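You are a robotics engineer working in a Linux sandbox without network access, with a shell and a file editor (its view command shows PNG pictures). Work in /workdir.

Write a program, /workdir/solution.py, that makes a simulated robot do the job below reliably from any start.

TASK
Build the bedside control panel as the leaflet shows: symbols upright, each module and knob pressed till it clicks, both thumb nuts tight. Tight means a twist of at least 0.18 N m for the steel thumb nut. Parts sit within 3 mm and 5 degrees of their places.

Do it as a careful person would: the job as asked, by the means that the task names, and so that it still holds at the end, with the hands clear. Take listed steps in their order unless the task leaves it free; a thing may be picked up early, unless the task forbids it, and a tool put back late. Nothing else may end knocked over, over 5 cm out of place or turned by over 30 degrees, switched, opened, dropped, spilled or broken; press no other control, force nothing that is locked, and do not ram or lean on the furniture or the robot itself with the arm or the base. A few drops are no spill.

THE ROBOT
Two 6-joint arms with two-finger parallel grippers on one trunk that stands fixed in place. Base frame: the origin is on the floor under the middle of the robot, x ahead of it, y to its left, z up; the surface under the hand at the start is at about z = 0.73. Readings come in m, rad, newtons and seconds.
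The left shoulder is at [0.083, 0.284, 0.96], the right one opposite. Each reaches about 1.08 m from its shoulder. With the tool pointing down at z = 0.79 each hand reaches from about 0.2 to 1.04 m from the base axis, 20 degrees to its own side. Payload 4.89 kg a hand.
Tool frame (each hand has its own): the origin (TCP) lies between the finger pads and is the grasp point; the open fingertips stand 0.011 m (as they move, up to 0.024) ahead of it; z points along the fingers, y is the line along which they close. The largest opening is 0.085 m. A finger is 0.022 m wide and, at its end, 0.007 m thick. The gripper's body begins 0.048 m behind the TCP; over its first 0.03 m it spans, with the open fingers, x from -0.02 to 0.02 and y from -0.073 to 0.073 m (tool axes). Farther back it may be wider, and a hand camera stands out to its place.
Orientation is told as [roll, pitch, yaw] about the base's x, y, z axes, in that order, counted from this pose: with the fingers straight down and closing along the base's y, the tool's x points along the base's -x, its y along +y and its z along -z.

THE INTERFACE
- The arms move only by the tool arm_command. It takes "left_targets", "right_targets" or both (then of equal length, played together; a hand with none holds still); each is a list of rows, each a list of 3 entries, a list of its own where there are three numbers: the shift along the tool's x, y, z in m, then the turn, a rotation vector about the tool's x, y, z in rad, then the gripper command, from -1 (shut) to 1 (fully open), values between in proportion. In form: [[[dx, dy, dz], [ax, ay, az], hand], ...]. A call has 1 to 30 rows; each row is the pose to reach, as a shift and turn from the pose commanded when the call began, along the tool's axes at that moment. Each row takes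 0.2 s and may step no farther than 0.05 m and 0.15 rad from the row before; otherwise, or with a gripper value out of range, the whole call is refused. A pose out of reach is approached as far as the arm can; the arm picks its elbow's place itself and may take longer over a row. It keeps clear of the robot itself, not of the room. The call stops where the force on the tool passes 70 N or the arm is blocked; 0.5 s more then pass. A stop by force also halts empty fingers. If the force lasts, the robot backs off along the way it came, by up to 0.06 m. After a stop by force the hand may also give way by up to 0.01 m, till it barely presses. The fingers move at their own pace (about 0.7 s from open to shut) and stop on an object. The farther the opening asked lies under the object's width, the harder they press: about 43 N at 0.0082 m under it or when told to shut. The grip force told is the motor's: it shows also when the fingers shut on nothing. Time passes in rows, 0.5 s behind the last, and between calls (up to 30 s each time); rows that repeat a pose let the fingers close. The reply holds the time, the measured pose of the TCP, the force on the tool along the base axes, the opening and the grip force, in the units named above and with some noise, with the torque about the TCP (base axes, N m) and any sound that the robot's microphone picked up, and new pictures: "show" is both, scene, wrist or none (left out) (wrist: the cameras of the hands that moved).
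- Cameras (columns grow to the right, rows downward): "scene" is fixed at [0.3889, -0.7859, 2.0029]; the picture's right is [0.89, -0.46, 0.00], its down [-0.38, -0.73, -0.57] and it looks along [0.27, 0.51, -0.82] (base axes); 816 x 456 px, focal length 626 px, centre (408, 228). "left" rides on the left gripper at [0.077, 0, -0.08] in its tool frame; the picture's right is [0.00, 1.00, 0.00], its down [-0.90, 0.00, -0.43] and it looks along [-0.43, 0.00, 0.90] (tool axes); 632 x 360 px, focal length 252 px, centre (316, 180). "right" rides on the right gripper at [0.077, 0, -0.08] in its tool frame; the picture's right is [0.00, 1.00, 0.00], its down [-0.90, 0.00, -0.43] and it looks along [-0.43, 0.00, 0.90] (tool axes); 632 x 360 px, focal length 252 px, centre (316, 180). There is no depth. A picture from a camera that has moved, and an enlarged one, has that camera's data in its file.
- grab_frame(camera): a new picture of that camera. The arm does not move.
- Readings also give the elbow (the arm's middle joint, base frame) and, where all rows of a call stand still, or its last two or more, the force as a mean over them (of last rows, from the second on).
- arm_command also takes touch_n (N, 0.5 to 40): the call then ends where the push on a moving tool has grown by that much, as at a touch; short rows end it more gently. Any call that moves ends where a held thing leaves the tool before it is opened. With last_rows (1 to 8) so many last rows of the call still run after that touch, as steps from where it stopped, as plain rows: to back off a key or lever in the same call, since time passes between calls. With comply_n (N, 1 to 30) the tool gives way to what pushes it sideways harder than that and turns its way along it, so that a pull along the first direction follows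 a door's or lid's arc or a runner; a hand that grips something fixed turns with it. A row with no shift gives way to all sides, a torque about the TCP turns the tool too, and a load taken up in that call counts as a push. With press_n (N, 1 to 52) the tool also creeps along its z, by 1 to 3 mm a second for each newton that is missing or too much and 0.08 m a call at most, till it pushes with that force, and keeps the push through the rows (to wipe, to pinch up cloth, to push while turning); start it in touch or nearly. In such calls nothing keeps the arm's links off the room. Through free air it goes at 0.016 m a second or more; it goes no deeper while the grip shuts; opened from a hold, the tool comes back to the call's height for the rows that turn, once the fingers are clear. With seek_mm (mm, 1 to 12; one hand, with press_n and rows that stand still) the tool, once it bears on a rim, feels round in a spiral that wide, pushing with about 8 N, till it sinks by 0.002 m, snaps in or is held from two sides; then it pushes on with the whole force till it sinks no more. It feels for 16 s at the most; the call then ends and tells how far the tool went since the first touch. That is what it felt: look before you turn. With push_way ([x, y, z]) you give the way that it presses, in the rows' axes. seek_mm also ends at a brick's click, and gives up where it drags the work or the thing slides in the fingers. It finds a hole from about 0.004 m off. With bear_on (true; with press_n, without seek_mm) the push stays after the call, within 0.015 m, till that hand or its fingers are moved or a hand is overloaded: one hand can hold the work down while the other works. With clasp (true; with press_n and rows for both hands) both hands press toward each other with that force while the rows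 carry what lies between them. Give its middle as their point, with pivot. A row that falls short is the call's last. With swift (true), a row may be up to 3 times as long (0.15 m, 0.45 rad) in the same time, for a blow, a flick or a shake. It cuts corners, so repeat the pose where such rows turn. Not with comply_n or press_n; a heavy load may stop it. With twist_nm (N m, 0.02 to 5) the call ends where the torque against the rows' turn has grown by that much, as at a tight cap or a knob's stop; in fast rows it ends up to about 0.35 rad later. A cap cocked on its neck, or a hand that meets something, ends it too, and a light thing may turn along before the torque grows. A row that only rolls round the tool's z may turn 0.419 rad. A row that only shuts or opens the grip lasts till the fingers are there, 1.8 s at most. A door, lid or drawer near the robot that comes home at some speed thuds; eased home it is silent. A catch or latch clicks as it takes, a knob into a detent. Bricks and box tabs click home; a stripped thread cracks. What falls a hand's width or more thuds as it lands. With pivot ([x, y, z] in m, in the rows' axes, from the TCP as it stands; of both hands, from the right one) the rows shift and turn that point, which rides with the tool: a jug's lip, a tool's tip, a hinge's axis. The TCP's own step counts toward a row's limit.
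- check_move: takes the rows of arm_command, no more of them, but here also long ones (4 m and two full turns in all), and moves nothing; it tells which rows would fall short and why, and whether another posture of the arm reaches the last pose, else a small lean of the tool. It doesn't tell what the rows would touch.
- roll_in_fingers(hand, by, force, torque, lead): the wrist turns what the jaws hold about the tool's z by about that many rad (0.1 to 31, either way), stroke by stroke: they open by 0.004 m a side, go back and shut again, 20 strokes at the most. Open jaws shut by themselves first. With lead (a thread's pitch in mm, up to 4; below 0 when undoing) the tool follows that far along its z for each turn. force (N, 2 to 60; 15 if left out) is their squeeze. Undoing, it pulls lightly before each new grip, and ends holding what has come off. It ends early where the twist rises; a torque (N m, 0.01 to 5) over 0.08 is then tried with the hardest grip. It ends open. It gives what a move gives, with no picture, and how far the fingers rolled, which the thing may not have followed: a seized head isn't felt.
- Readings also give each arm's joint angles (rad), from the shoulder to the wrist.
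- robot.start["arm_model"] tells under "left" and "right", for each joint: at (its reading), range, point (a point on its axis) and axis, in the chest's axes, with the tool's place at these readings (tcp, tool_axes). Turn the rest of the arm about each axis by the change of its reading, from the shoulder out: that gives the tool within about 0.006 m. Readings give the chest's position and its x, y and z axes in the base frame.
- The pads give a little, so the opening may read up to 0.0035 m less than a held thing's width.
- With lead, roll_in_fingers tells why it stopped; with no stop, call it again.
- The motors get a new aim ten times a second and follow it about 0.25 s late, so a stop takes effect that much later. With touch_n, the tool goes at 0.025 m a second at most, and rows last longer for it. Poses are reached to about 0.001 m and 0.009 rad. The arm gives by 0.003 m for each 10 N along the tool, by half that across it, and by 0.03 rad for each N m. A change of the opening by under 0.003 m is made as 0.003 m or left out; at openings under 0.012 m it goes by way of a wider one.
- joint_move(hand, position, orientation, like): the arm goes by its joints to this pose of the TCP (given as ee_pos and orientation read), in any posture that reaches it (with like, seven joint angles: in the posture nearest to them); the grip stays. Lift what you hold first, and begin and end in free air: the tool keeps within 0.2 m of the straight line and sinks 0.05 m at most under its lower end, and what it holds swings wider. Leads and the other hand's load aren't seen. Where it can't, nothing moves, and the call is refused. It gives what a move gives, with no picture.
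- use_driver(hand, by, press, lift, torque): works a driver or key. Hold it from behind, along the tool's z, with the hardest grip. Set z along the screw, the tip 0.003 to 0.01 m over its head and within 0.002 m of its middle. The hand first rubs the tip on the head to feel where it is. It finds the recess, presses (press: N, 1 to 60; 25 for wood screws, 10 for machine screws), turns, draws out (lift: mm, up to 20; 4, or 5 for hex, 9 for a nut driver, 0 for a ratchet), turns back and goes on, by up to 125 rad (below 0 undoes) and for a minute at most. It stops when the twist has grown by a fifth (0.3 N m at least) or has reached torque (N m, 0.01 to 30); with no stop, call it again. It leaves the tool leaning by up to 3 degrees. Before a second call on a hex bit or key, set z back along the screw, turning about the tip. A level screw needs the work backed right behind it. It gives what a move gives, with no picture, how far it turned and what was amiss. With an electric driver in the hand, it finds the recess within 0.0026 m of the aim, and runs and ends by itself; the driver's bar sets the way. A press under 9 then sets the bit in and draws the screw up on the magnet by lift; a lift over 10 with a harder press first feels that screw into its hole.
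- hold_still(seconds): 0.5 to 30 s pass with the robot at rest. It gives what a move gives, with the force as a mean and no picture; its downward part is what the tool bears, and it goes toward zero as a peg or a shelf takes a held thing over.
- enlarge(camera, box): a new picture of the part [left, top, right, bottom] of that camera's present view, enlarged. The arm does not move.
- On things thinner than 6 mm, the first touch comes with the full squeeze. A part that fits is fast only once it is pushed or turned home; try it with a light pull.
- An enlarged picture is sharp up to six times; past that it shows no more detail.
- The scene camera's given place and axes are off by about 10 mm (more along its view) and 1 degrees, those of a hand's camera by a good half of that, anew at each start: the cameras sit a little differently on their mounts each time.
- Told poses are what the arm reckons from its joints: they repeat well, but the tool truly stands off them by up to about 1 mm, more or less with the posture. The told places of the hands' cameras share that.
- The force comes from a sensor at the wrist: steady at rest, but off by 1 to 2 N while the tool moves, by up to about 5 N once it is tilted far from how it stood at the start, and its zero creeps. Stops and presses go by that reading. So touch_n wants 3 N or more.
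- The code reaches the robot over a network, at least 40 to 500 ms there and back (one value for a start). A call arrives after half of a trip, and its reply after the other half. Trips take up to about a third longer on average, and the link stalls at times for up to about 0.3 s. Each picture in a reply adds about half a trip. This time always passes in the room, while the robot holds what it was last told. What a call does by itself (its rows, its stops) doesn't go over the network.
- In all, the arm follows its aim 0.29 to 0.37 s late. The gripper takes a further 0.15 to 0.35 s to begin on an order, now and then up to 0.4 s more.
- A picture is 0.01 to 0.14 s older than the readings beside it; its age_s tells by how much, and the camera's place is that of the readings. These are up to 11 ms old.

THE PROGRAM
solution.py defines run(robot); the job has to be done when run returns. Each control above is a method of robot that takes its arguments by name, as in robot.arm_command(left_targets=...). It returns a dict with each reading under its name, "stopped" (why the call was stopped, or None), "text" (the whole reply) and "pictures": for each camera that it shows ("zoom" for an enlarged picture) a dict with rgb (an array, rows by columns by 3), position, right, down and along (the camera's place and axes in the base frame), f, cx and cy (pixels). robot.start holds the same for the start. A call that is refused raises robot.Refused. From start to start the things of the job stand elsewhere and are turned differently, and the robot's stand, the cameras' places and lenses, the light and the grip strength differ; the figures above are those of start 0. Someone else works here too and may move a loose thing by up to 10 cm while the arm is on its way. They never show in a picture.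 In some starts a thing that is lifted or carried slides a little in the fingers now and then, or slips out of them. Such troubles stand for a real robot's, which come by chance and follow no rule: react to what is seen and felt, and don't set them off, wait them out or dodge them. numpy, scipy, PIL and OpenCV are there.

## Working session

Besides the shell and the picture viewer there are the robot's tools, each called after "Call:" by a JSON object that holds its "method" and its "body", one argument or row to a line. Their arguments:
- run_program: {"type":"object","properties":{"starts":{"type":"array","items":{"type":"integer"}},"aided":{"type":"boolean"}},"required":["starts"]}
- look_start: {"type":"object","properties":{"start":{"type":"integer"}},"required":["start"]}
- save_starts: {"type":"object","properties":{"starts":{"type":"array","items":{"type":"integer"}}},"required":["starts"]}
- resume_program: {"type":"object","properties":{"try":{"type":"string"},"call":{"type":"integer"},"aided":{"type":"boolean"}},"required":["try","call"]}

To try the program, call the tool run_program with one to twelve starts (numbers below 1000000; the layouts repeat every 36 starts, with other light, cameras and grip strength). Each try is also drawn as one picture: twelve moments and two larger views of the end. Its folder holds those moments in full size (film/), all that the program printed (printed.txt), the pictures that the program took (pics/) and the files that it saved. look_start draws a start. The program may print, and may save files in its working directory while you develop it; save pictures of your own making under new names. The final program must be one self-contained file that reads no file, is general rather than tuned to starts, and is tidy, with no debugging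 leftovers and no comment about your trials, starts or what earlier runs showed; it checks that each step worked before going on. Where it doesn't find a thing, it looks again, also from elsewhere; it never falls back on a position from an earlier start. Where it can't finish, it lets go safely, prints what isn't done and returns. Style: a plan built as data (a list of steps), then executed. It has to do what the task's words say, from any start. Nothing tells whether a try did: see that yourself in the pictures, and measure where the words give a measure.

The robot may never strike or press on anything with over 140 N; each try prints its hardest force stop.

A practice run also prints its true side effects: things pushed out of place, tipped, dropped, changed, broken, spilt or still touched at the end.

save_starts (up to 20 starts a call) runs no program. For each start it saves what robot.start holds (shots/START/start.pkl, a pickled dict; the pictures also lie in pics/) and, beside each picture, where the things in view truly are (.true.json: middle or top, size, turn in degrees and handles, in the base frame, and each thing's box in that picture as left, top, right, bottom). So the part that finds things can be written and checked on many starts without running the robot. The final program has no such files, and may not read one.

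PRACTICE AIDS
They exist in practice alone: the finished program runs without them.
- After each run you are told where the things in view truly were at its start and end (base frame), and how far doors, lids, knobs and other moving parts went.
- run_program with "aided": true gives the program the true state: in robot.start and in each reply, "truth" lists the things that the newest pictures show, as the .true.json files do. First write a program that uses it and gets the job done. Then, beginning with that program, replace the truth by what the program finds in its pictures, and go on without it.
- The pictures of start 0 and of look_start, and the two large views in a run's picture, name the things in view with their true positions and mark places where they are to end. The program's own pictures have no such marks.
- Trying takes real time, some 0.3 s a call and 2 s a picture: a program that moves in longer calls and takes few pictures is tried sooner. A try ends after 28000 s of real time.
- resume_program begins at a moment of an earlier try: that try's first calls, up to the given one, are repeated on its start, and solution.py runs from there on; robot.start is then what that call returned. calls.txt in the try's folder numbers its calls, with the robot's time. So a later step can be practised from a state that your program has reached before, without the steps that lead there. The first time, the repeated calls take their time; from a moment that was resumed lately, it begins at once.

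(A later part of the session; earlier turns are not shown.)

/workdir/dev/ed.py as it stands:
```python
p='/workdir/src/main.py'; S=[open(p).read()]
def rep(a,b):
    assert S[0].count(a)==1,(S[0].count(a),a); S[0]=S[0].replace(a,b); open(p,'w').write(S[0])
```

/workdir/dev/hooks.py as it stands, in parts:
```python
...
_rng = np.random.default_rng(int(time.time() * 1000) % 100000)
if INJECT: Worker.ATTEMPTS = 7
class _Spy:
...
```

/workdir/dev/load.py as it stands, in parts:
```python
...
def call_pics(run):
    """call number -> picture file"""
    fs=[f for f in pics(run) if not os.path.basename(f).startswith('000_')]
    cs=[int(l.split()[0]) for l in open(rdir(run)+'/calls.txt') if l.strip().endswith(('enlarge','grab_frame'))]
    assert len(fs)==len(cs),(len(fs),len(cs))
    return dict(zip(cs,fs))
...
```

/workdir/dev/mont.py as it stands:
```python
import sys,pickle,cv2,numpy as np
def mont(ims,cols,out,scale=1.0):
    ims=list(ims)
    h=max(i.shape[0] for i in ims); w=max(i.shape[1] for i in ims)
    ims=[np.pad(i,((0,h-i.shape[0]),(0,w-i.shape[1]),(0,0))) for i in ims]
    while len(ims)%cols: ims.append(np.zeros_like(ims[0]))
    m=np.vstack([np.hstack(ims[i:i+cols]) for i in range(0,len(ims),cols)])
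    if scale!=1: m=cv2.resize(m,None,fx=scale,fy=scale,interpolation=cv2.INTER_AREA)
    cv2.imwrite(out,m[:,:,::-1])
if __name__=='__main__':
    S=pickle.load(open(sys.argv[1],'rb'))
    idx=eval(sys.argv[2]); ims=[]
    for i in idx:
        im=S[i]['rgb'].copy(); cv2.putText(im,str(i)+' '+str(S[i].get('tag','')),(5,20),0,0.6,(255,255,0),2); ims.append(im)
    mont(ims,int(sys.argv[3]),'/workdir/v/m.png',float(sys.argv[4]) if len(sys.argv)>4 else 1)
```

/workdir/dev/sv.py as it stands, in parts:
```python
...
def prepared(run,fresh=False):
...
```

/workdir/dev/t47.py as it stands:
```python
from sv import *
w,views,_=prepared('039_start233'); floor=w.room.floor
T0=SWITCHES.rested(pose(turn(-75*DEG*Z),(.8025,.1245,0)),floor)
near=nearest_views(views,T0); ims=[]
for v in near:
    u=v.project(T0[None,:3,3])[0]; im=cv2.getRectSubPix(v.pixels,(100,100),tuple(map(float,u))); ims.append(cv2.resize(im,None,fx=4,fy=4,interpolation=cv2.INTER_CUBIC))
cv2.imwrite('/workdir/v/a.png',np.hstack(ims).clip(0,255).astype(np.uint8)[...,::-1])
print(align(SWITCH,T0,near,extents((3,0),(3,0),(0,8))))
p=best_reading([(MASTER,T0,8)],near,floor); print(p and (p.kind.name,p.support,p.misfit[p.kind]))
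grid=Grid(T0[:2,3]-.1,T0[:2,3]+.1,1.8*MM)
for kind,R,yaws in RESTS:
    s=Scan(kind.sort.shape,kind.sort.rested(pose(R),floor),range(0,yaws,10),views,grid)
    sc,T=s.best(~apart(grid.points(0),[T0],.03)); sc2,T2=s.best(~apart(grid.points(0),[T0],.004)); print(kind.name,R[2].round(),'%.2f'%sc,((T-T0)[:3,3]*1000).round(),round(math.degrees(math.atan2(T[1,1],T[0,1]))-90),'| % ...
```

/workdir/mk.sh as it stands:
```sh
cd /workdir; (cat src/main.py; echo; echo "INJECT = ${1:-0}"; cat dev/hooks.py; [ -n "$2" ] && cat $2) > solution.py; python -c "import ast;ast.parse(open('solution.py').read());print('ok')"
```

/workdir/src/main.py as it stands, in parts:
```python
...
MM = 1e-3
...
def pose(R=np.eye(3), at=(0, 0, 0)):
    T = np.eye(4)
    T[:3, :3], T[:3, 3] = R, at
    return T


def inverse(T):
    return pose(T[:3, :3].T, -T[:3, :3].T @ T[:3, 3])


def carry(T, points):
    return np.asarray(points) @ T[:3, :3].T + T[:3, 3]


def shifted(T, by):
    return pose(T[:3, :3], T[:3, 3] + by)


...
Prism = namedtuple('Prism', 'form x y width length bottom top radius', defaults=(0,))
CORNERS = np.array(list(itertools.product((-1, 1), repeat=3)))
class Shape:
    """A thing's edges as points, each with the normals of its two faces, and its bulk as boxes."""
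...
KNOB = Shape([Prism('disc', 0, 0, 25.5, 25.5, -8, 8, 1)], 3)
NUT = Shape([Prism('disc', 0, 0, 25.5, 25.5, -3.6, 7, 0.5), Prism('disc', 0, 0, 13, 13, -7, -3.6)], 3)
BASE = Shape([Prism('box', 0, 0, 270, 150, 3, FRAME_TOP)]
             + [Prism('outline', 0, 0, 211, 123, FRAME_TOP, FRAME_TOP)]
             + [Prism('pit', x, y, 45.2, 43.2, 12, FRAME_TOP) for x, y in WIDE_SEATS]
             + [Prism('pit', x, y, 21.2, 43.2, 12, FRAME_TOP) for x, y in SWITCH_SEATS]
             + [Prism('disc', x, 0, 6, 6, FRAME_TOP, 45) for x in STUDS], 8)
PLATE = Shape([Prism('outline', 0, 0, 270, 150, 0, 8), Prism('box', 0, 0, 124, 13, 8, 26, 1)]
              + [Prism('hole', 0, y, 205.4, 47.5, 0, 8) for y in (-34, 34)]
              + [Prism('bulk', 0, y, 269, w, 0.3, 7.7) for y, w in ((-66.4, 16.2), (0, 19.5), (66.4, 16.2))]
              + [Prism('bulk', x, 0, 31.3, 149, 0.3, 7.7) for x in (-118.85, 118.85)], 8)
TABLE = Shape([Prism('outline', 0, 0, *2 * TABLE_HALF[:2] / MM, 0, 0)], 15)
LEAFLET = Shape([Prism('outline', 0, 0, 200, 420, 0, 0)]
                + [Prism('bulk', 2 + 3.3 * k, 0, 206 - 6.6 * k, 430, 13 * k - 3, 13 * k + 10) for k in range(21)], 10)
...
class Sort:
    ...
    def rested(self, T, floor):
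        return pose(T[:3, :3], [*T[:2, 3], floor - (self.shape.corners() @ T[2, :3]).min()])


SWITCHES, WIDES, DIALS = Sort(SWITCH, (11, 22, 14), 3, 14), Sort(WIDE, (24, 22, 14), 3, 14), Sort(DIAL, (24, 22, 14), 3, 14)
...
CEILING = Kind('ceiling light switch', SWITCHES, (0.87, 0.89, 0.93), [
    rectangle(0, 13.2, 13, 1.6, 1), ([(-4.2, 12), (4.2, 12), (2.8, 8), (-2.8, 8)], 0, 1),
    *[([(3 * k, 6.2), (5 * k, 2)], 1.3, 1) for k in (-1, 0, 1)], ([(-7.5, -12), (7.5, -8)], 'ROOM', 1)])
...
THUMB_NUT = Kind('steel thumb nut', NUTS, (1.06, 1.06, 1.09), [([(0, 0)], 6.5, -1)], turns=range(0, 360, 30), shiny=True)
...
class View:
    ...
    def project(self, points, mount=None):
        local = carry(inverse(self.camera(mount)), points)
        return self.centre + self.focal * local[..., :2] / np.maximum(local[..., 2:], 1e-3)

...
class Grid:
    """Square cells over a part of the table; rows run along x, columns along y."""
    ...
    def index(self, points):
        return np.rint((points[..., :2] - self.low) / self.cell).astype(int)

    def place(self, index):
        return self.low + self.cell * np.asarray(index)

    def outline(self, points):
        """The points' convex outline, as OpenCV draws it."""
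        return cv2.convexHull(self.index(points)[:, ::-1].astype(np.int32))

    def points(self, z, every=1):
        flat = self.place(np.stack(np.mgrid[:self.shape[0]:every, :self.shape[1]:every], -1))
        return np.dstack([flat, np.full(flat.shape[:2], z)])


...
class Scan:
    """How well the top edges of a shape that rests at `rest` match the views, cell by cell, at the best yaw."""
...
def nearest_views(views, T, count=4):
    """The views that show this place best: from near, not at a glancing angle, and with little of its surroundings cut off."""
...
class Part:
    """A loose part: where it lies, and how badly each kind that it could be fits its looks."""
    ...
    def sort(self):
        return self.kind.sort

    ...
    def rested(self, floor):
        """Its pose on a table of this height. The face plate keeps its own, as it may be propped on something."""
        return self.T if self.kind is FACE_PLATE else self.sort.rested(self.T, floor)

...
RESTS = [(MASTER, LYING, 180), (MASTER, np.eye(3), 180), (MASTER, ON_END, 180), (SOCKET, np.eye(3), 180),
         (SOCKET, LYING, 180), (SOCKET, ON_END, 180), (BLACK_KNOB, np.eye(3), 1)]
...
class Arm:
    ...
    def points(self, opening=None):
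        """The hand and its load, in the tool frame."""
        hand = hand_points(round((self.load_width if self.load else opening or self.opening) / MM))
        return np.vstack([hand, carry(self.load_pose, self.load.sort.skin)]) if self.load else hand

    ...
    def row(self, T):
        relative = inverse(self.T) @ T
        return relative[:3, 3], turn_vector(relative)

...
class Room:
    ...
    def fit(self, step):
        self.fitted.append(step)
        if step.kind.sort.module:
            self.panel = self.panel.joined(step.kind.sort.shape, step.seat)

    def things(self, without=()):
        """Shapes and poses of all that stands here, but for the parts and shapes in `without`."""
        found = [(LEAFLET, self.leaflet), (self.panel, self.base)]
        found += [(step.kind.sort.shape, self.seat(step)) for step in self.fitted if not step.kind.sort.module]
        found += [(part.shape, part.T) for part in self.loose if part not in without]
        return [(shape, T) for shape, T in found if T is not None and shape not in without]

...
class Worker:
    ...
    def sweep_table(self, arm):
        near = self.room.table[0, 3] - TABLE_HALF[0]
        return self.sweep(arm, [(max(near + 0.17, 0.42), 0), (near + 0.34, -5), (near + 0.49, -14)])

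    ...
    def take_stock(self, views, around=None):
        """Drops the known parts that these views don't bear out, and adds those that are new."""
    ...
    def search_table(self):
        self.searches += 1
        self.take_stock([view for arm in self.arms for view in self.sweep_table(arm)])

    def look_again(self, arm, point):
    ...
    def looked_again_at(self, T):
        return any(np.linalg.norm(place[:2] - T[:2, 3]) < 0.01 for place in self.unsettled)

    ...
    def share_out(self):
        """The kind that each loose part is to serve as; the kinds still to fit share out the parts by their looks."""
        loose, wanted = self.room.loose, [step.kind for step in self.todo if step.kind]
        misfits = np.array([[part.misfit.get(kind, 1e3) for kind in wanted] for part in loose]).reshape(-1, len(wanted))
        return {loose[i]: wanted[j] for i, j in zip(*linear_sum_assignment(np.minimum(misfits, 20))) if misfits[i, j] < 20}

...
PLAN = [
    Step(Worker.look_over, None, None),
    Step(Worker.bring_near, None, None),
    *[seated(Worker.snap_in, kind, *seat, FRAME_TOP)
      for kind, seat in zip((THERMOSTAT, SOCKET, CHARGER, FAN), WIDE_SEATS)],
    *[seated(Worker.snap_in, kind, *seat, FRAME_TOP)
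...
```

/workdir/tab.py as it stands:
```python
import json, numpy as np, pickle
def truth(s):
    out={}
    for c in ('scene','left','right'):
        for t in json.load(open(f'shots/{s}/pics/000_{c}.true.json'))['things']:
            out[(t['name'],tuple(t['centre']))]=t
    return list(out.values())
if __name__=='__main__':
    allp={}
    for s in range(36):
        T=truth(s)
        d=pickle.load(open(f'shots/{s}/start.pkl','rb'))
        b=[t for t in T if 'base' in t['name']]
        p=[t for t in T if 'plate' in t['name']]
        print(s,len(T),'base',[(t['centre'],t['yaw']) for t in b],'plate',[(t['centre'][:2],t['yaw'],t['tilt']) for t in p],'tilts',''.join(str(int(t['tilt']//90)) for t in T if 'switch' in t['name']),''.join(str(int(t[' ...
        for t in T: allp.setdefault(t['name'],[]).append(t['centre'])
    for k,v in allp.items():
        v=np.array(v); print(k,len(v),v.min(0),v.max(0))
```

View /workdir/v/a.png

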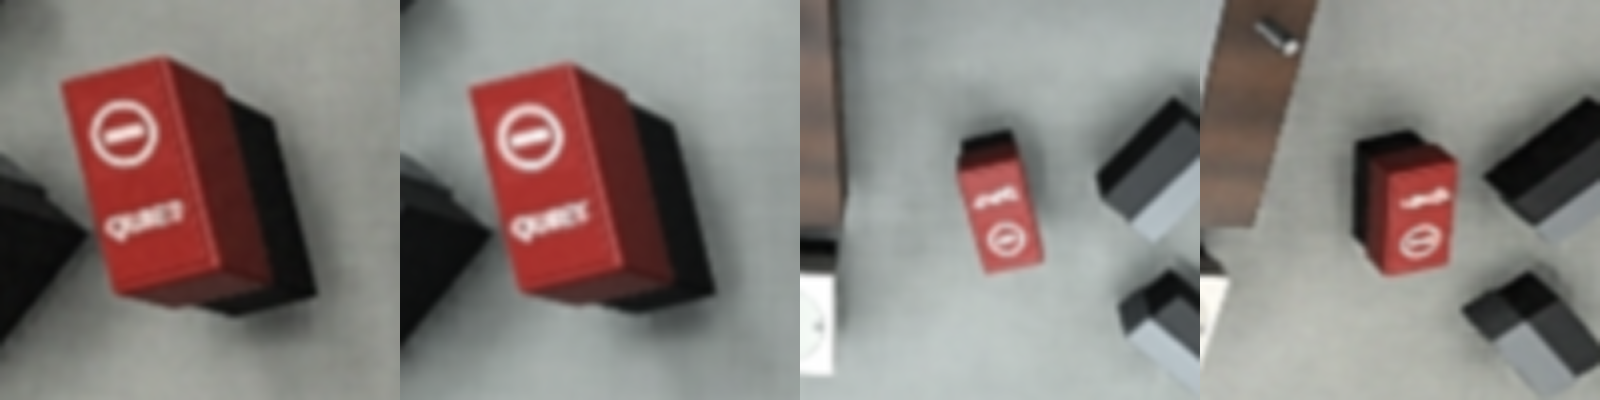

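```bash
cd /workdir/dev; export OMP_NUM_THREADS=1 OPENBLAS_NUM_THREADS=1; cat >> t47.py <<'E'
ims=[]
import main
ef=main.edge_field
def spy(views,grid,z): print('level',round((z-floor)*1000,1)); return ef(views,grid,z)
main.edge_field=spy
for kind,R,yaws in RESTS: Scan(kind.sort.shape,kind.sort.rested(pose(R),floor),[0],views[:1],grid)
for z in (.014,.021,.028):
    f=ef(views,grid,floor+z); im=np.dstack([np.linalg.norm(f,axis=2)*300]*3).clip(0,255).astype(np.uint8); im=cv2.resize(im,None,fx=5,fy=5)
    for p in grid.index(carry(T0,CORNERS*SWITCHES.half)): cv2.circle(im,(int(p[1]*5+2),int(p[0]*5+2)),3,(0,0,255),-1)
    ims.append(im)
cv2.imwrite('/workdir/v/a.png',np.hstack(ims))
E
timeout 500 python t47.py | tail -7
```

```text
level 20.9
level 14.0
level 43.0
level 27.0
level 46.4
level 43.0
level 15.2
```

View /workdir/v/a.png

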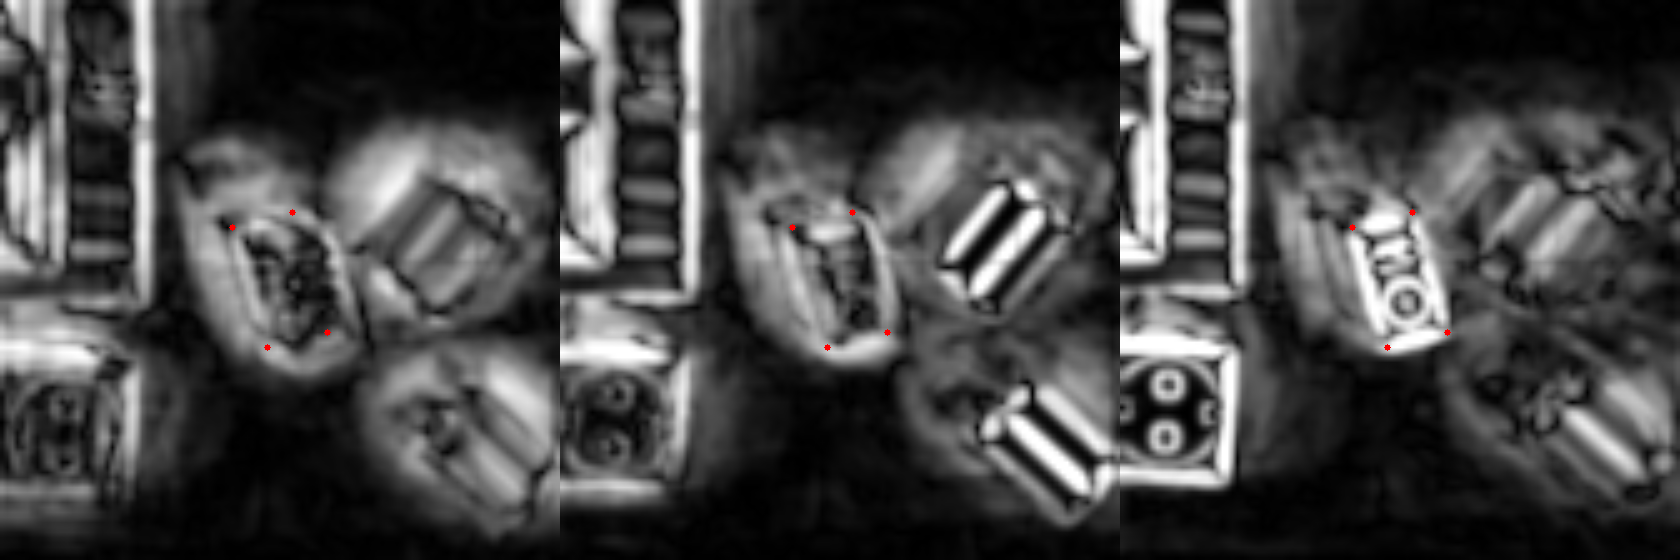

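```bash
cd /workdir/dev; export OMP_NUM_THREADS=1 OPENBLAS_NUM_THREADS=1; cat > t48.py <<'E'
from sv import *
import main
w,views,_=prepared('039_start233'); floor=w.room.floor
grid=Grid((.7,0),(.75,.05),1.8*MM); ef=main.edge_field; L=[]
def spy(views,grid,z): L.append(round(float(z-floor)*1000,1)); return ef(views,grid,z)
main.edge_field=spy
for kind,R,yaws in RESTS: Scan(kind.sort.shape,kind.sort.rested(pose(R),floor),[0],views[:1],grid)
for sh in (BASE,PLATE,LEAFLET,TABLE,NUT,KNOB,Shape([Prism('box',0,0,16,25.5,0,4)],3)): Scan(sh,pose(at=Z*floor),[0],views[:1],grid)
for s in PLAN[2:14]:
    w.room.fit(s); Scan(w.room.panel,pose(at=Z*floor),[0],views[:1],grid)
print(L)
E
python t48.py; python - <<'E'
from ed import rep
rep("""        top = alike[(alike.sum(1) * (1 + points[:, 2])).argmax()]
""","""        top = alike[np.where(alike.sum(1) > 0.6 * alike.sum(1).max(), points[:, 2], -1).argmax()]
""")
E
python t48.py
```

```text
[20.9, 14.0, 43.0, 27.0, 46.4, 43.0, 15.2, 26.0, 8.1, 0.0, 0.0, 6.6, 7.2, 4.0, 26.0, 26.0, 26.0, 26.0, 26.0, 26.0, 26.0, 26.0, 26.0, 26.0, 26.0, 26.0]
[20.9, 27.2, 43.0, 27.0, 46.4, 43.0, 15.2, 26.0, 8.1, 0.0, 0.0, 6.6, 7.2, 4.0, 26.0, 26.0, 26.0, 26.0, 26.0, 26.0, 26.0, 26.0, 26.0, 26.0, 26.0, 26.0]
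```

```bash
cd /workdir/dev; export OMP_NUM_THREADS=1 OPENBLAS_NUM_THREADS=1; python - <<'E'
from ed import rep
rep("""        self.take_stock([view for arm in self.arms for view in self.sweep_table(arm)])
""","""        views = [view for arm in self.arms for view in self.sweep_table(arm)]
        self.room.loose = list(self.share_out())  # a part to spare has been misread
        self.take_stock(views)
""")
E
timeout 575 python sv.py '039*' '032*' '036_start21[01]' '033_start168' | cut -c1-150
```

```text
032_start119 cal ['0.95/0.86', '0.96/0.85'] base err [1.3 0.1] found 17 cpu 18 minsup 0.72 maxmis 7.1
032_start121 cal ['0.96/0.87', '0.96/0.87'] base err [0.8 0.2] found 17 cpu 19 minsup 0.84 maxmis 6.4
032_start122 cal ['0.96/0.88', '0.89/0.78'] base err [1.2 0.4] found 17 cpu 17 minsup 0.73 maxmis 3.7
032_start125 cal ['0.95/0.89', '0.95/0.85'] base err [0.5 0.1] found 17 cpu 17 minsup 0.56 maxmis 10.2
    MISSED ceiling light switch [0.79, 0.184, 0.741] tilt 90
    EXTRA reading lamp switch [0.78  0.17  0.743] sup 0.56 mis 10.2
033_start168 cal ['0.95/0.87', '0.95/0.86'] base err [1.  0.2] found 17 cpu 18 minsup 0.67 maxmis 13.7
    WRONG ceiling light switch tilt 90 as master switch up [-1. -0.  0.] d 12
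036_start210 cal ['0.96/0.89', '0.97/0.89'] base err [0.9 0.1] found 18 cpu 20 minsup 0.71 maxmis 10.4
    NUTS 3
036_start211 cal ['0.94/0.83', '0.91/0.81'] base err [0.6 0.5] found 17 cpu 16 minsup 0.71 maxmis 10.6
    WRONG privacy switch tilt 90 as ceiling light switch up [ 1. -0.  0.] d 1
039_start219 cal ['0.93/0.82', '0.95/0.87'] base err [0.3 0.1] found 17 cpu 17 minsup 0.76 maxmis 8.6
039_start220 cal ['0.97/0.88', '0.95/0.85'] base err [2.  0.2] found 17 cpu 17 minsup 0.81 maxmis 5.4
039_start222 cal ['0.97/0.89', '0.95/0.86'] base err [0.5 0.5] found 17 cpu 18 minsup 0.84 maxmis 4.6
039_start223 cal ['0.95/0.86', '0.95/0.86'] base err [1.7 0.1] found 17 cpu 16 minsup 0.83 maxmis 7.5
039_start226 cal ['0.97/0.90', '0.96/0.85'] base err [1.2 0.3] found 17 cpu 17 minsup 0.83 maxmis 5.0
039_start227 cal ['0.89/0.78', '0.95/0.88'] base err [1.3 0.1] found 17 cpu 16 minsup 0.62 maxmis 10.5
    WRONG master switch tilt 90 as reading lamp switch up [ 0.  0. -1.] d 0
039_start228 cal ['0.97/0.91', '0.94/0.87'] base err [0.9 0.1] found 17 cpu 16 minsup 0.87 maxmis 4.3
039_start229 cal ['0.89/0.78', '0.97/0.89'] base err [1.4 0.1] found 17 cpu 17 minsup 0.75 maxmis 7.2
039_start230 cal ['0.92/0.81', '0.94/0.84'] base err [0.8 0.4] found 17 cpu 16 minsup 0.69 maxmis 5.6
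039_start231 cal ['0.95/0.86', '0.97/0.90'] base err [0.9 0.4] found 17 cpu 17 minsup 0.63 maxmis 8.6
    MISSED ceiling light switch [0.547, 0.39, 0.741] tilt 90
    EXTRA master switch [0.534 0.391 0.74 ] sup 0.63 mis 8.6
039_start233 cal ['0.95/0.87', '0.97/0.88'] base err [1.1 0.1] found 17 cpu 16 minsup 0.74 maxmis 3.9
039_start234 cal ['0.96/0.89', '0.95/0.87'] base err [1.7 0.4] found 17 cpu 16 minsup 0.69 maxmis 5.8
```

```bash
cd /workdir; show(){ awk -v a=$2 -v b=$3 '{n=substr($1,2)+0; if(n>=a&&n<=b)print}' runs/$1/log.txt | grep -v "lower from" | cut -c1-165; echo; }; show 039_start233 795 833; show 039_start219 160 174; show 039_start220 350 364; show 039_start234 74 90
```

```text
[795 2053]   picked ceiling light switch right cost 1.0 hold z [-0.71  0.   -0.71] y [-0. -1. -0.] up [0. 0. 1.]
[797 2056]    measure_load SWITCH sup 0.95 d [0.1 0.1 1.1] w [-0.2 -3.3 -0.1] (0.5253 -0.1251 0.8131)
[797 2056]    measure_load SWITCH sup 0.99 d [0.1 0.1 1.2] w [-0.1 -2.8 -0. ] (0.5253 -0.1251 0.8130)
[797 2056]    measure_load SWITCH sup 0.95 d [-2.6  0.1  2.4] w [-0.2  2.  -0. ] (0.5270 -0.1271 0.8117)
[797 2056]    measure_load SWITCH sup 0.93 d [-3.  -0.5  2.7] w [-0.3  3.1 -0.1] (0.5268 -0.1278 0.8115)
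[797 2056]    measure_load SWITCH sup 0.99 d [-0.5  0.   1.6] w [-0.2 -0.7 -0. ] (0.5257 -0.1255 0.8126)
[798 2061]     r {'touch_n': 4} [0.5155, -0.1141, 0.7629] F [-0.1, 0.8, 0.4] Tz -0.05 w 0.0446 stopped in row 20 (right hand): the force on the tool changed by as mu
[799 2063]     r {} [0.5155, -0.1141, 0.7629] F [-0.2, 0.9, -0.4] Tz -0.06 w 0.0521   
[800 2064]   set down (0.5250 -0.1250 0.7435)
[802 2066]    inspect SWITCH sup 0.88 d [-0.8  1.2  0.4] w [ 0.  -0.  -0.4] (0.5241 -0.1241 0.7440)
[802 2066]    read True ceiling light switch (0.5241 -0.1241 0.7440) up[0 0 1] sup 0.88 [-2.1, 7.0]
[803 2071]     r {'touch_n': 6} [0.5243, -0.1244, 0.7689] F [-1.1, 0.1, 0.0] Tz 0.02 w 0.0551   
[804 2073]     r {} [0.5243, -0.1244, 0.7689] F [-0.9, 0.0, 0.1] Tz 0.01 w 0.0446   
[805 2074]   picked ceiling light switch right cost 0.2 hold z [-0. -0. -1.] y [-0. -1.  0.] up [0. 0. 1.]
[807 2079]    measure_base PANEL sup 0.95 d [ 0.3 -0.4 -0.2] w [-0. -0.  0.] (0.7327 -0.0674 0.7294)
[808 2079]    measure_load SWITCH sup 0.75 d [ 0.3 -0.4  1.2] w [-0.2  2.  -0. ] (0.6993 -0.1309 0.8133)
[808 2079]    measure_load SWITCH sup 0.84 d [ 0.3 -0.4  1.8] w [ 0.2 -1.   0. ] (0.6993 -0.1309 0.8128)
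[808 2079]    measure_load SWITCH sup 0.97 d [ 1.6 -0.5 -0.4] w [-0.4 -2.2  0.1] (0.6994 -0.1321 0.8149)
[808 2079]    measure_load SWITCH sup 0.87 d [ 1.  -0.5  0.4] w [-0.3  1.6 -0.1] (0.6994 -0.1315 0.8142)
[808 2079]    measure_load SWITCH sup 0.97 d [ 1.6 -0.5 -0.4] w [-0.4 -2.2  0. ] (0.6994 -0.1321 0.8149)
[809 2079]    hand print night  0.51
[809 2079] TROUBLE the part in the fingers is not an upright ceiling light switch None 
[811 2081]    measure_load SWITCH sup 0.98 d [-0.1  0.1  0.2] w [-0.  -0.2  0. ] (0.5243 -0.1015 0.8143)
[811 2081]    measure_load SWITCH sup 0.98 d [-0.1  0.1  0.2] w [-0.  -0.2  0. ] (0.5243 -0.1015 0.8143)
[811 2081]    measure_load SWITCH sup 0.98 d [-0.4  0.1  0.5] w [-0.  -0.2  0. ] (0.5242 -0.1013 0.8140)
[811 2081]    measure_load SWITCH sup 0.98 d [-0.4  0.1  0.5] w [-0.  -0.2  0. ] (0.5242 -0.1013 0.8140)
[811 2081]    measure_load SWITCH sup 0.98 d [-0.4  0.1  0.5] w [-0.  -0.2  0. ] (0.5242 -0.1013 0.8140)
[812 2086]     r {'touch_n': 4} [0.5248, -0.0972, 0.7691] F [-0.4, 0.3, 0.5] Tz 0.04 w 0.0446 stopped in row 19 (right hand): the force on the tool changed by as muc
[813 2087]     r {} [0.5248, -0.0972, 0.7691] F [-0.5, 0.1, 0.4] Tz 0.04 w 0.0521   
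[814 2088]   set down (0.5250 -0.1000 0.7435)
[816 2090]    measure_base PANEL sup 0.95 d [-0.1  0.1 -0. ] w [-0. -0.  0.] (0.7326 -0.0673 0.7295)
[817 2090]    sits SWITCH sup 0.63 d [-2.6 -0.7 -3.5] w [0.  0.1 0. ] (0.6960 -0.1318 0.7567)
[819 2092]    inspect SWITCH sup 0.87 d [0.  0.  0.2] w [ 0.  -0.   0.3] (0.5253 -0.1000 0.7438)
[819 2092]    read True ceiling light switch (0.5253 -0.1000 0.7438) up[0 0 1] sup 0.88 [1.0, 5.5]
[820 2097]     r {'touch_n': 6} [0.5252, -0.0996, 0.768] F [-0.4, 0.3, 0.8] Tz -0.02 w 0.0551   
[821 2099]     r {} [0.5252, -0.0996, 0.7681] F [-0.6, 0.1, 0.6] Tz -0.02 w 0.0446   
[822 2100]   picked ceiling light switch right cost 0.1 hold z [-0. -0. -1.] y [-0. -1.  0.] up [0. 0. 1.]
[824 2102]    measure_base PANEL sup 0.96 d [0.2 0.1 0. ] w [ 0. -0. -0.] (0.7327 -0.0672 0.7295)
[825 2102]    measure_load SWITCH sup 0.93 d [-0.  -0.5  3.7] w [-0.  -1.6 -0.1] (0.6993 -0.1313 0.8099)
[825 2102]    measure_load SWITCH sup 0.87 d [-0.  -0.6  3.7] w [-0.1 -2.1 -0.1] (0.6993 -0.1313 0.8098)
[825 2102]    measure_load SWITCH sup 0.89 d [ 0.1 -0.5  3.5] w [-0.  -1.8 -0.1] (0.6992 -0.1314 0.8100)
[825 2102]    measure_load SWITCH sup 0.85 d [-0.  -0.6  3.8] w [-0.1 -2.1 -0.1] (0.6993 -0.1313 0.8098)
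[825 2102]    measure_load SWITCH sup 0.95 d [-0.2 -0.5  4. ] w [-0.1 -1.  -0. ] (0.6992 -0.1310 0.8096)
[826 2102]    hand print ceilin 0.41
[826 2102]    hand print ceilin 0.41
[826 2102]    hand print night  0.57
[827 2106]     r {'touch_n': 6} [0.6985, -0.1299, 0.8013] F [-0.3, 0.5, 0.6] Tz 0.02 w 0.0446   
[828 2108]     r {'touch_n': 4} [0.6984, -0.1298, 0.7858] F [-0.4, -0.2, 0.6] Tz 0.01 w 0.0446 stopped in row 9 (right hand): the force on the tool changed by as muc
[829 2111]     r {'press_n': 26} [0.6981, -0.1299, 0.7843] F [-8.5, -2.9, 26.6] Tz 0.05 w 0.0446  snap 
[830 2112]     r {} [0.6986, -0.13, 0.7835] F [-0.6, 0.2, 0.0] Tz 0.01 w 0.0525   
[833 2115]    sits SWITCH sup 0.93 d [-0.  -0.7 -3.3] w [-0.2 -0.1  0. ] (0.6987 -0.1317 0.7569)
[833 2115] STEP snap_in reading lamp switch cpu 1134 mem 268

[160 360]    sits SWITCH sup 0.74 d [ 0.2  1.  -2.5] w [-0.3  0.1  0.2] (0.7202 0.0843 0.7566)
[160 360] STEP snap_in ceiling light switch cpu 38 mem 236
[162 365]    inspect SWITCH sup 0.80 d [ 0.6  0.1 -0.2] w [-0.   0.   0.1] (0.5385 0.4206 0.7393)
[162 365]    read True ceiling light switch (0.5385 0.4206 0.7393) up[1 0 0] sup 0.83 [5.3, 7.8]
[163 371]     l {'touch_n': 6} [0.539, 0.4207, 0.7554] F [0.1, -0.2, 0.1] Tz 0.02 w 0.0552   
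[164 373]     l {} [0.539, 0.4207, 0.7554] F [0.5, -0.2, 0.2] Tz 0.03 w 0.0   
[165 376]     l {} [0.539, 0.4207, 0.7554] F [0.6, -0.2, 0.2] Tz 0.02 w 0.054   
[165 376] TROUBLE the fingers missed the ceiling light switch (0.5385 0.4206 0.7393) 
[173 393] stock 12 cpu 48
[173 393]       night light switch (0.6424 0.4486 0.7402) up[1 0 0] sup 0.92 [3.2, 10.4]
[173 393]       ceiling light switch (0.4832 0.3818 0.7396) up[-1  0  0] sup 0.75 [5.9, 9.8]

[350 719]    inspect SWITCH sup 0.88 d [-0.1 -0.2  0.7] w [-0.   0.   0.7] (0.6414 0.3002 0.7402)
[350 719]    read False reading lamp switch (0.6414 0.3002 0.7402) up[1 0 0] sup 0.89 [-1.1, 12.0]
[352 721]    inspect SWITCH sup 0.84 d [ 0.6 -0.1  0.6] w [ 0.   0.  -0.5] (0.6420 0.3001 0.7401)
[352 721]    read True reading lamp switch (0.6421 0.3001 0.7401) up[1 0 0] sup 0.85 [-0.8, 12.6]
[353 726]     l {'touch_n': 6} [0.6264, 0.3025, 0.7557] F [1.5, -2.0, -1.9] Tz 0.16 w 0.0551   
[354 728]     l {} [0.6263, 0.3025, 0.7557] F [1.7, -2.3, -2.2] Tz 0.18 w 0.0   
[355 730]     l {} [0.6263, 0.3025, 0.7557] F [1.5, -2.3, -2.0] Tz 0.19 w 0.0541   
[355 730] TROUBLE the fingers missed the reading lamp switch (0.6421 0.3001 0.7401) 
[363 746] stock 6 cpu 51
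[363 746]       reading lamp switch (0.7234 0.3111 0.7392) up[-1  0  0] sup 0.87 [4.2, 7.5]

[75 169]    sits DIAL sup 0.87 d [ 0.2 -0.2 -4.4] w [ 0.2  0.1 -0.5] (0.5971 -0.0085 0.7553)
[75 169] STEP snap_in socket module cpu 35 mem 235
[77 172]    inspect WIDE sup 0.94 d [ 0.2 -0.1 -0.1] w [-0.  -0.  -0.6] (0.7881 0.2397 0.7428)
[77 172]    read True socket module (0.7881 0.2397 0.7428) up[0 0 1] sup 0.94 [-2.9, 4.8]
[78 176]     l {'touch_n': 6} [0.7889, 0.2397, 0.7781] F [0.0, -0.1, 1.6] Tz 0.02 w 0.0533 stopped in row 14 (left hand): the force on the tool changed by as much as
[78 176] TROUBLE the fingers met something at the socket module (0.7881 0.2397 0.7428) 
[85 189] stock 17 cpu 65
[85 189]       charger module (0.6577 0.1562 0.7425) up[0 0 1] sup 0.90 [-3.6, 7.8]
[85 189]       privacy switch (0.7336 0.1565 0.7403) up[1 0 0] sup 0.96 [3.4, 14.2]
[85 189]       fan speed module (0.7098 0.0836 0.7426) up[0 0 1] sup 0.88 [-3.9, 8.4]
[85 189]       socket module (0.7910 0.1799 0.7427) up[0 0 1] sup 0.97 [-5.4, 3.5]
[87 220]    inspect WIDE sup 0.98 d [-0.4 -0.1 -0.1] w [ 0.  -0.  -0.3] (0.7906 0.1798 0.7428)
[87 220]    read True socket module (0.7906 0.1798 0.7428) up[0 0 1] sup 0.98 [-4.2, 5.1]
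[88 226]     l {'touch_n': 6} [0.7853, 0.1767, 0.7572] F [1.0, 0.1, 0.8] Tz 0.06 w 0.054   
[89 228]     l {} [0.7853, 0.1766, 0.7575] F [0.8, -0.4, 0.6] Tz 0.08 w 0.0444   
[90 229]   picked socket module left cost 1.7 hold z [ 0.38  0.   -0.92] y [-0. -1. -0.] up [ 0. -0.  1.]
```

```bash
cd /workdir/dev; export OMP_NUM_THREADS=1 OPENBLAS_NUM_THREADS=1; grep -h "hand print" ../runs/039*/log.txt ../runs/036*/log.txt | awk '{k=$5; n[k]++; s[k]+=$6} END{for(k in n)print k,n[k],s[k]/n[k]}'; python - <<'E'
from load import *
cp=call_pics('039_start233')
ims=[cv2.imread(cp[n]) for n in (809,826)]
ink=cv2.resize(np.dstack([(CEILING.ink*255).clip(0,255).astype(np.uint8)]*3),(360,360))
cv2.imwrite('/workdir/v/a.png',np.hstack([cv2.resize(i,(632,360)) for i in ims]+[ink]))
E
```

```text
master 68 0.542206
fan 16 0
privac 90 0.521667
socket 42 0.477143
night 106 0.565283
ceilin 90 0.522111
readin 76 0.533947
maid 59 0
thermo 36 0.445833
charge 42 0.608095
```

View /workdir/v/a.png

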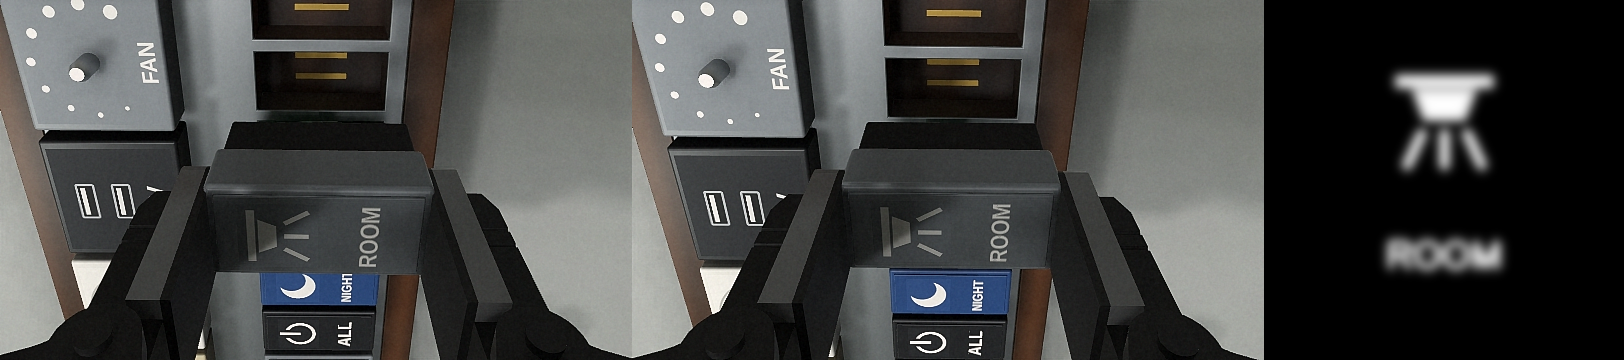

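```bash
cd /workdir/dev; export OMP_NUM_THREADS=1 OPENBLAS_NUM_THREADS=1; python - <<'E'
from ed import rep
rep("""        for kind, flip in itertools.product(part.misfit, Part.FLIPS[:2]):
""","""        rivals = [kind for kind, misfit in part.misfit.items() if misfit < part.misfit[part.kind] + 8]
        for kind, flip in itertools.product(rivals, Part.FLIPS[:2]):
""")
rep("""        if part:
            parts.append(part)
            cv2.fillConvexPoly(allowed, grid.outline(carry(part.T, CORNERS * (part.sort.half + 14 * MM))), 0)
        cv2.circle(allowed, centre, int(8 * MM / grid.cell), 0, -1)
    return parts
""","""        parts += [part] if part else []
        if part and part.misfit[part.kind] < 6:  # around a poorer reading the search goes on
            cv2.fillConvexPoly(allowed, grid.outline(carry(part.T, CORNERS * (part.sort.half + 14 * MM))), 0)
        cv2.circle(allowed, centre, int(8 * MM / grid.cell), 0, -1)
    kept = []
    for part in sorted(parts, key=lambda part: part.misfit[part.kind]):
        if all((abs(carry(inverse(other.T), part.T[:3, 3])) > other.sort.half + 10 * MM).any() for other in kept):
            kept.append(part)
    return kept
""")
rep("""    for _ in range(80):
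        score, T = max(""","""    for _ in range(100):
        score, T = max(""")
E
timeout 575 python sv.py '039*' '032*' '036_start21[01]' '033_start168' | cut -c1-150
```

```text
032_start119 cal ['0.95/0.86', '0.96/0.85'] base err [1.3 0.1] found 17 cpu 16 minsup 0.58 maxmis 5.8
    WRONG master switch tilt 90 as fan speed knob up [ 0. -0. -1.] d 12
032_start121 cal ['0.96/0.87', '0.96/0.87'] base err [0.8 0.2] found 17 cpu 22 minsup 0.84 maxmis 6.4
032_start122 cal ['0.96/0.88', '0.89/0.78'] base err [1.2 0.4] found 17 cpu 14 minsup 0.73 maxmis 3.7
032_start125 cal ['0.95/0.89', '0.95/0.85'] base err [0.5 0.1] found 17 cpu 15 minsup 0.80 maxmis 4.8
033_start168 cal ['0.95/0.87', '0.95/0.86'] base err [1.  0.2] found 17 cpu 18 minsup 0.83 maxmis 6.7
036_start210 cal ['0.96/0.89', '0.97/0.89'] base err [0.9 0.1] found 18 cpu 18 minsup 0.71 maxmis 10.4
    NUTS 3
036_start211 cal ['0.94/0.83', '0.91/0.81'] base err [0.6 0.5] found 17 cpu 16 minsup 0.71 maxmis 10.6
    WRONG privacy switch tilt 90 as ceiling light switch up [ 1. -0.  0.] d 1
039_start219 cal ['0.93/0.82', '0.95/0.87'] base err [0.3 0.1] found 17 cpu 17 minsup 0.76 maxmis 8.6
039_start220 cal ['0.97/0.88', '0.95/0.85'] base err [2.  0.2] found 17 cpu 15 minsup 0.81 maxmis 5.4
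039_start222 cal ['0.97/0.89', '0.95/0.86'] base err [0.5 0.5] found 17 cpu 16 minsup 0.84 maxmis 4.6
039_start223 cal ['0.95/0.86', '0.95/0.86'] base err [1.7 0.1] found 17 cpu 17 minsup 0.83 maxmis 7.5
039_start226 cal ['0.97/0.90', '0.96/0.85'] base err [1.2 0.3] found 17 cpu 16 minsup 0.83 maxmis 5.0
039_start227 cal ['0.89/0.78', '0.95/0.88'] base err [1.3 0.1] found 17 cpu 18 minsup 0.61 maxmis 10.4
    WRONG master switch tilt 90 as reading lamp switch up [ 0.  0. -1.] d 0
039_start228 cal ['0.97/0.91', '0.94/0.87'] base err [0.9 0.1] found 17 cpu 15 minsup 0.87 maxmis 4.3
039_start229 cal ['0.89/0.78', '0.97/0.89'] base err [1.4 0.1] found 17 cpu 21 minsup 0.75 maxmis 7.2
039_start230 cal ['0.92/0.81', '0.94/0.84'] base err [0.8 0.4] found 17 cpu 16 minsup 0.69 maxmis 5.6
039_start231 cal ['0.95/0.86', '0.97/0.90'] base err [0.9 0.4] found 17 cpu 18 minsup 0.70 maxmis 5.0
039_start233 cal ['0.95/0.87', '0.97/0.88'] base err [1.1 0.1] found 17 cpu 17 minsup 0.74 maxmis 3.9
039_start234 cal ['0.96/0.89', '0.95/0.87'] base err [1.7 0.4] found 17 cpu 16 minsup 0.69 maxmis 5.8
```

```bash
cd /workdir/dev; export OMP_NUM_THREADS=1 OPENBLAS_NUM_THREADS=1; python - <<'E'
from ed import rep
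rep("""    for part in sorted(parts, key=lambda part: part.misfit[part.kind]):
        if all(""","""    for part in sorted(parts, key=lambda part: part.misfit[part.kind] - 20 * part.support):
        if all(""")
E
(python sv.py '032*' '033*' '034*' '036*' '022*' '023*' '039_start231' > sv_new.txt 2>&1 &) ; sleep 570; grep -B1 "^   " sv_new.txt | cut -c1-150; wc -l sv_new.txt
```

```text
036_start210 cal ['0.96/0.89', '0.97/0.89'] base err [0.9 0.1] found 18 cpu 19 minsup 0.71 maxmis 10.4
    NUTS 3
036_start211 cal ['0.94/0.83', '0.91/0.81'] base err [0.6 0.5] found 17 cpu 17 minsup 0.71 maxmis 10.6
    WRONG privacy switch tilt 90 as ceiling light switch up [ 1. -0.  0.] d 1
51 sv_new.txt
```

```bash
cd /workdir/dev; export OMP_NUM_THREADS=1 OPENBLAS_NUM_THREADS=1; sleep 20; grep -B1 "^   " sv_new.txt | cut -c1-150; wc -l sv_new.txt; cat > t49.py <<'E'
from sv import *
ims=[]
for run,at in (('036_start211','privacy'),('039_start227','master'),('036_start210',None)):
    w,views,_=prepared(run); floor=w.room.floor
    if at: c=next(t['centre'] for t in truth(int(run.split('start')[1])%36) if at in t['name'])
    else:
        w.take_stock(views); p=max((p for p in w.room.loose if p.kind is THUMB_NUT),key=lambda p:p.misfit[p.kind]); c=p.T[:3,3]; print(p.T.round(3),p.support,carry(inverse(w.room.table),c))
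    T0=pose(at=c); row=[]
    for v in (nearest_views(views,T0)*4)[:4]:
        u=v.project(T0[None,:3,3])[0]; im=cv2.getRectSubPix(v.pixels,(100,100),tuple(map(float,u))); row.append(cv2.resize(im,None,fx=3,fy=3,interpolation=cv2.INTER_CUBIC))
    ims.append(np.hstack(row))
cv2.imwrite('/workdir/v/a.png',np.vstack(ims).clip(0,255).astype(np.uint8)[...,::-1])
E
timeout 300 python t49.py
```

```text
036_start210 cal ['0.96/0.89', '0.97/0.89'] base err [0.9 0.1] found 18 cpu 19 minsup 0.71 maxmis 10.4
    NUTS 3
036_start211 cal ['0.94/0.83', '0.91/0.81'] base err [0.6 0.5] found 17 cpu 17 minsup 0.71 maxmis 10.6
    WRONG privacy switch tilt 90 as ceiling light switch up [ 1. -0.  0.] d 1
51 sv_new.txt
[[ 1.     0.     0.     1.225]
 [ 0.    -1.    -0.    -0.172]
 [ 0.     0.    -1.     0.736]
 [ 0.     0.     0.     1.   ]] 0.7131354537572754 [ 0.36092035 -0.10791681  0.00702212]
```

View /workdir/v/a.png

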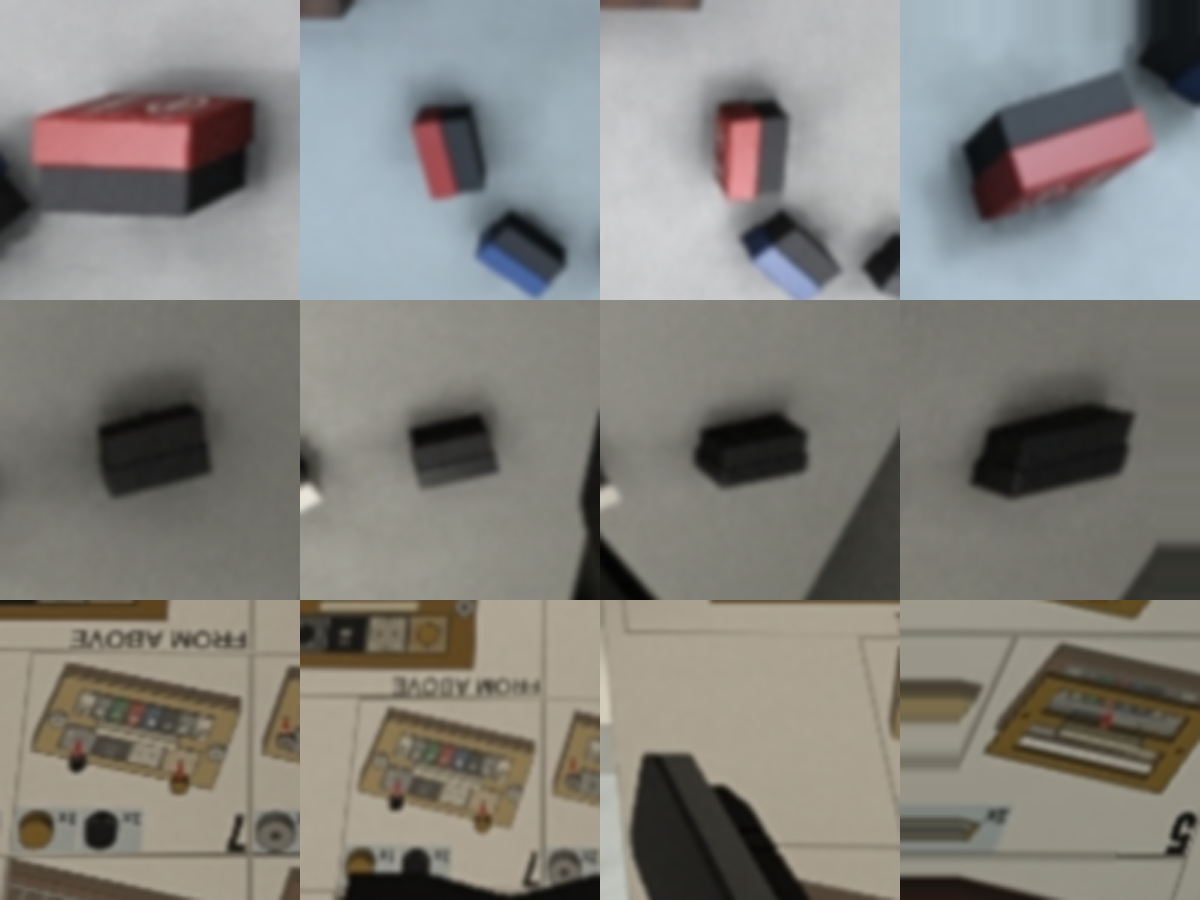

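```bash
cd /workdir/dev; export OMP_NUM_THREADS=1 OPENBLAS_NUM_THREADS=1; python - <<'E'
from ed import rep
rep("""    def looked_again_at(self, T):
        return any(np.linalg.norm(place[:2] - T[:2, 3]) < 0.01 for place in self.unsettled)
""","""    def troubles_at(self, T):
        return sum(np.linalg.norm(place[:2] - T[:2, 3]) < 0.01 for place in self.unsettled)
""")
rep("early and not self.looked_again_at(T)","early and not self.troubles_at(T)")
rep("0.45 if self.looked_again_at(part.T) else","0.45 if self.troubles_at(part.T) else")
rep("""        \"\"\"The kind that each loose part is to serve as; the kinds still to fit share out the parts by their looks.\"\"\"
        loose, wanted = self.room.loose, [step.kind for step in self.todo if step.kind]
        misfits = np.array([[part.misfit.get(kind, 1e3) for kind in wanted] for part in loose]).reshape(-1, len(wanted))
""","""        \"\"\"The kind that each loose part is to serve as. The kinds still to fit share out the parts by their looks;
        a part that gives trouble again and again may be none, and counts for less.\"\"\"
        loose, wanted = self.room.loose, [step.kind for step in self.todo if step.kind]
        misfits = np.array([[part.misfit.get(kind, 1e3) + 3 * min(self.troubles_at(part.T), 4) for kind in wanted]
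                            for part in loose]).reshape(-1, len(wanted))
""")
rep("""        for shape, T in room.things():
            if shape is PLATE:
                allowed &= (abs(carry(inverse(T), points)[..., :2]) > [0.14, 0.08]).any(-1)
""","""        covers = [(T, (0.14, 0.08)) for shape, T in room.things() if shape is PLATE] + [(shifted(room.leaflet, 0.2 * X), (0.2, 0.22))]
        for T, size in covers:
            allowed &= (abs(carry(inverse(T), points)[..., :2]) > size).any(-1)
""")
E
timeout 575 python sv.py '036_start21[01]' '039_start23[13]' | cut -c1-150; cd ..; cp src/main.py dev/main_v8.py; cat dev/drop.py | head -30
```

```text
036_start210 cal ['0.96/0.89', '0.97/0.89'] base err [0.9 0.1] found 17 cpu 19 minsup 0.77 maxmis 10.4
036_start211 cal ['0.94/0.83', '0.91/0.81'] base err [0.6 0.5] found 17 cpu 18 minsup 0.71 maxmis 10.6
    WRONG privacy switch tilt 90 as ceiling light switch up [ 1. -0.  0.] d 1
039_start231 cal ['0.95/0.86', '0.97/0.90'] base err [0.9 0.4] found 17 cpu 19 minsup 0.70 maxmis 5.0
039_start233 cal ['0.95/0.87', '0.97/0.88'] base err [1.1 0.1] found 17 cpu 17 minsup 0.74 maxmis 3.9

_hover = Worker.hover
_dropped = set()
Worker.ATTEMPTS = 8
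def _hv(self, arm, step, hold, opening=None):
    k = len(self.todo)
    if arm.load and k not in _dropped and step.kind is not FACE_PLATE and (step.kind.sort.round or _rng.random() < 0.45):
        _dropped.add(k)
        cost, yaw = self.best_seat(arm, step, self.seat_relief(), hold, arm.points())
        for _ in range(20):
            T = self.room.seat(step, yaw) @ pose(turn(_rng.normal() * .3 * Z)) @ hold
            at = carry(self.room.base, [np.clip(step.seat[0] + _rng.normal() * .04, -.125, .125), _rng.uniform(-.07, .07), 0])
            T[:2, 3] = at[:2]
            if Relief(self.room).strain(arm, arm.aloft(T), arm.points()) < 2: break
        self.travel(arm, T)
        _L('INJECT drop', arm.load.kind.name, carry(inverse(self.room.base), T[:3, 3]).round(3))
        self.robot.arm_command(**{arm.side + '_targets': [[[0, 0, 0], [0, 0, 0], 2 * (arm.load_width + .012) / .085 - 1]]})
        arm.set_opening(0)
    return _hover(self, arm, step, hold, opening)
Worker.hover = _hv
```

```bash
cd /workdir; sed -i 's/^if INJECT: Worker.ATTEMPTS = 7/if INJECT: Worker.ATTEMPTS = 9/' dev/hooks.py; sh mk.sh 0.07
```

```text
ok
```

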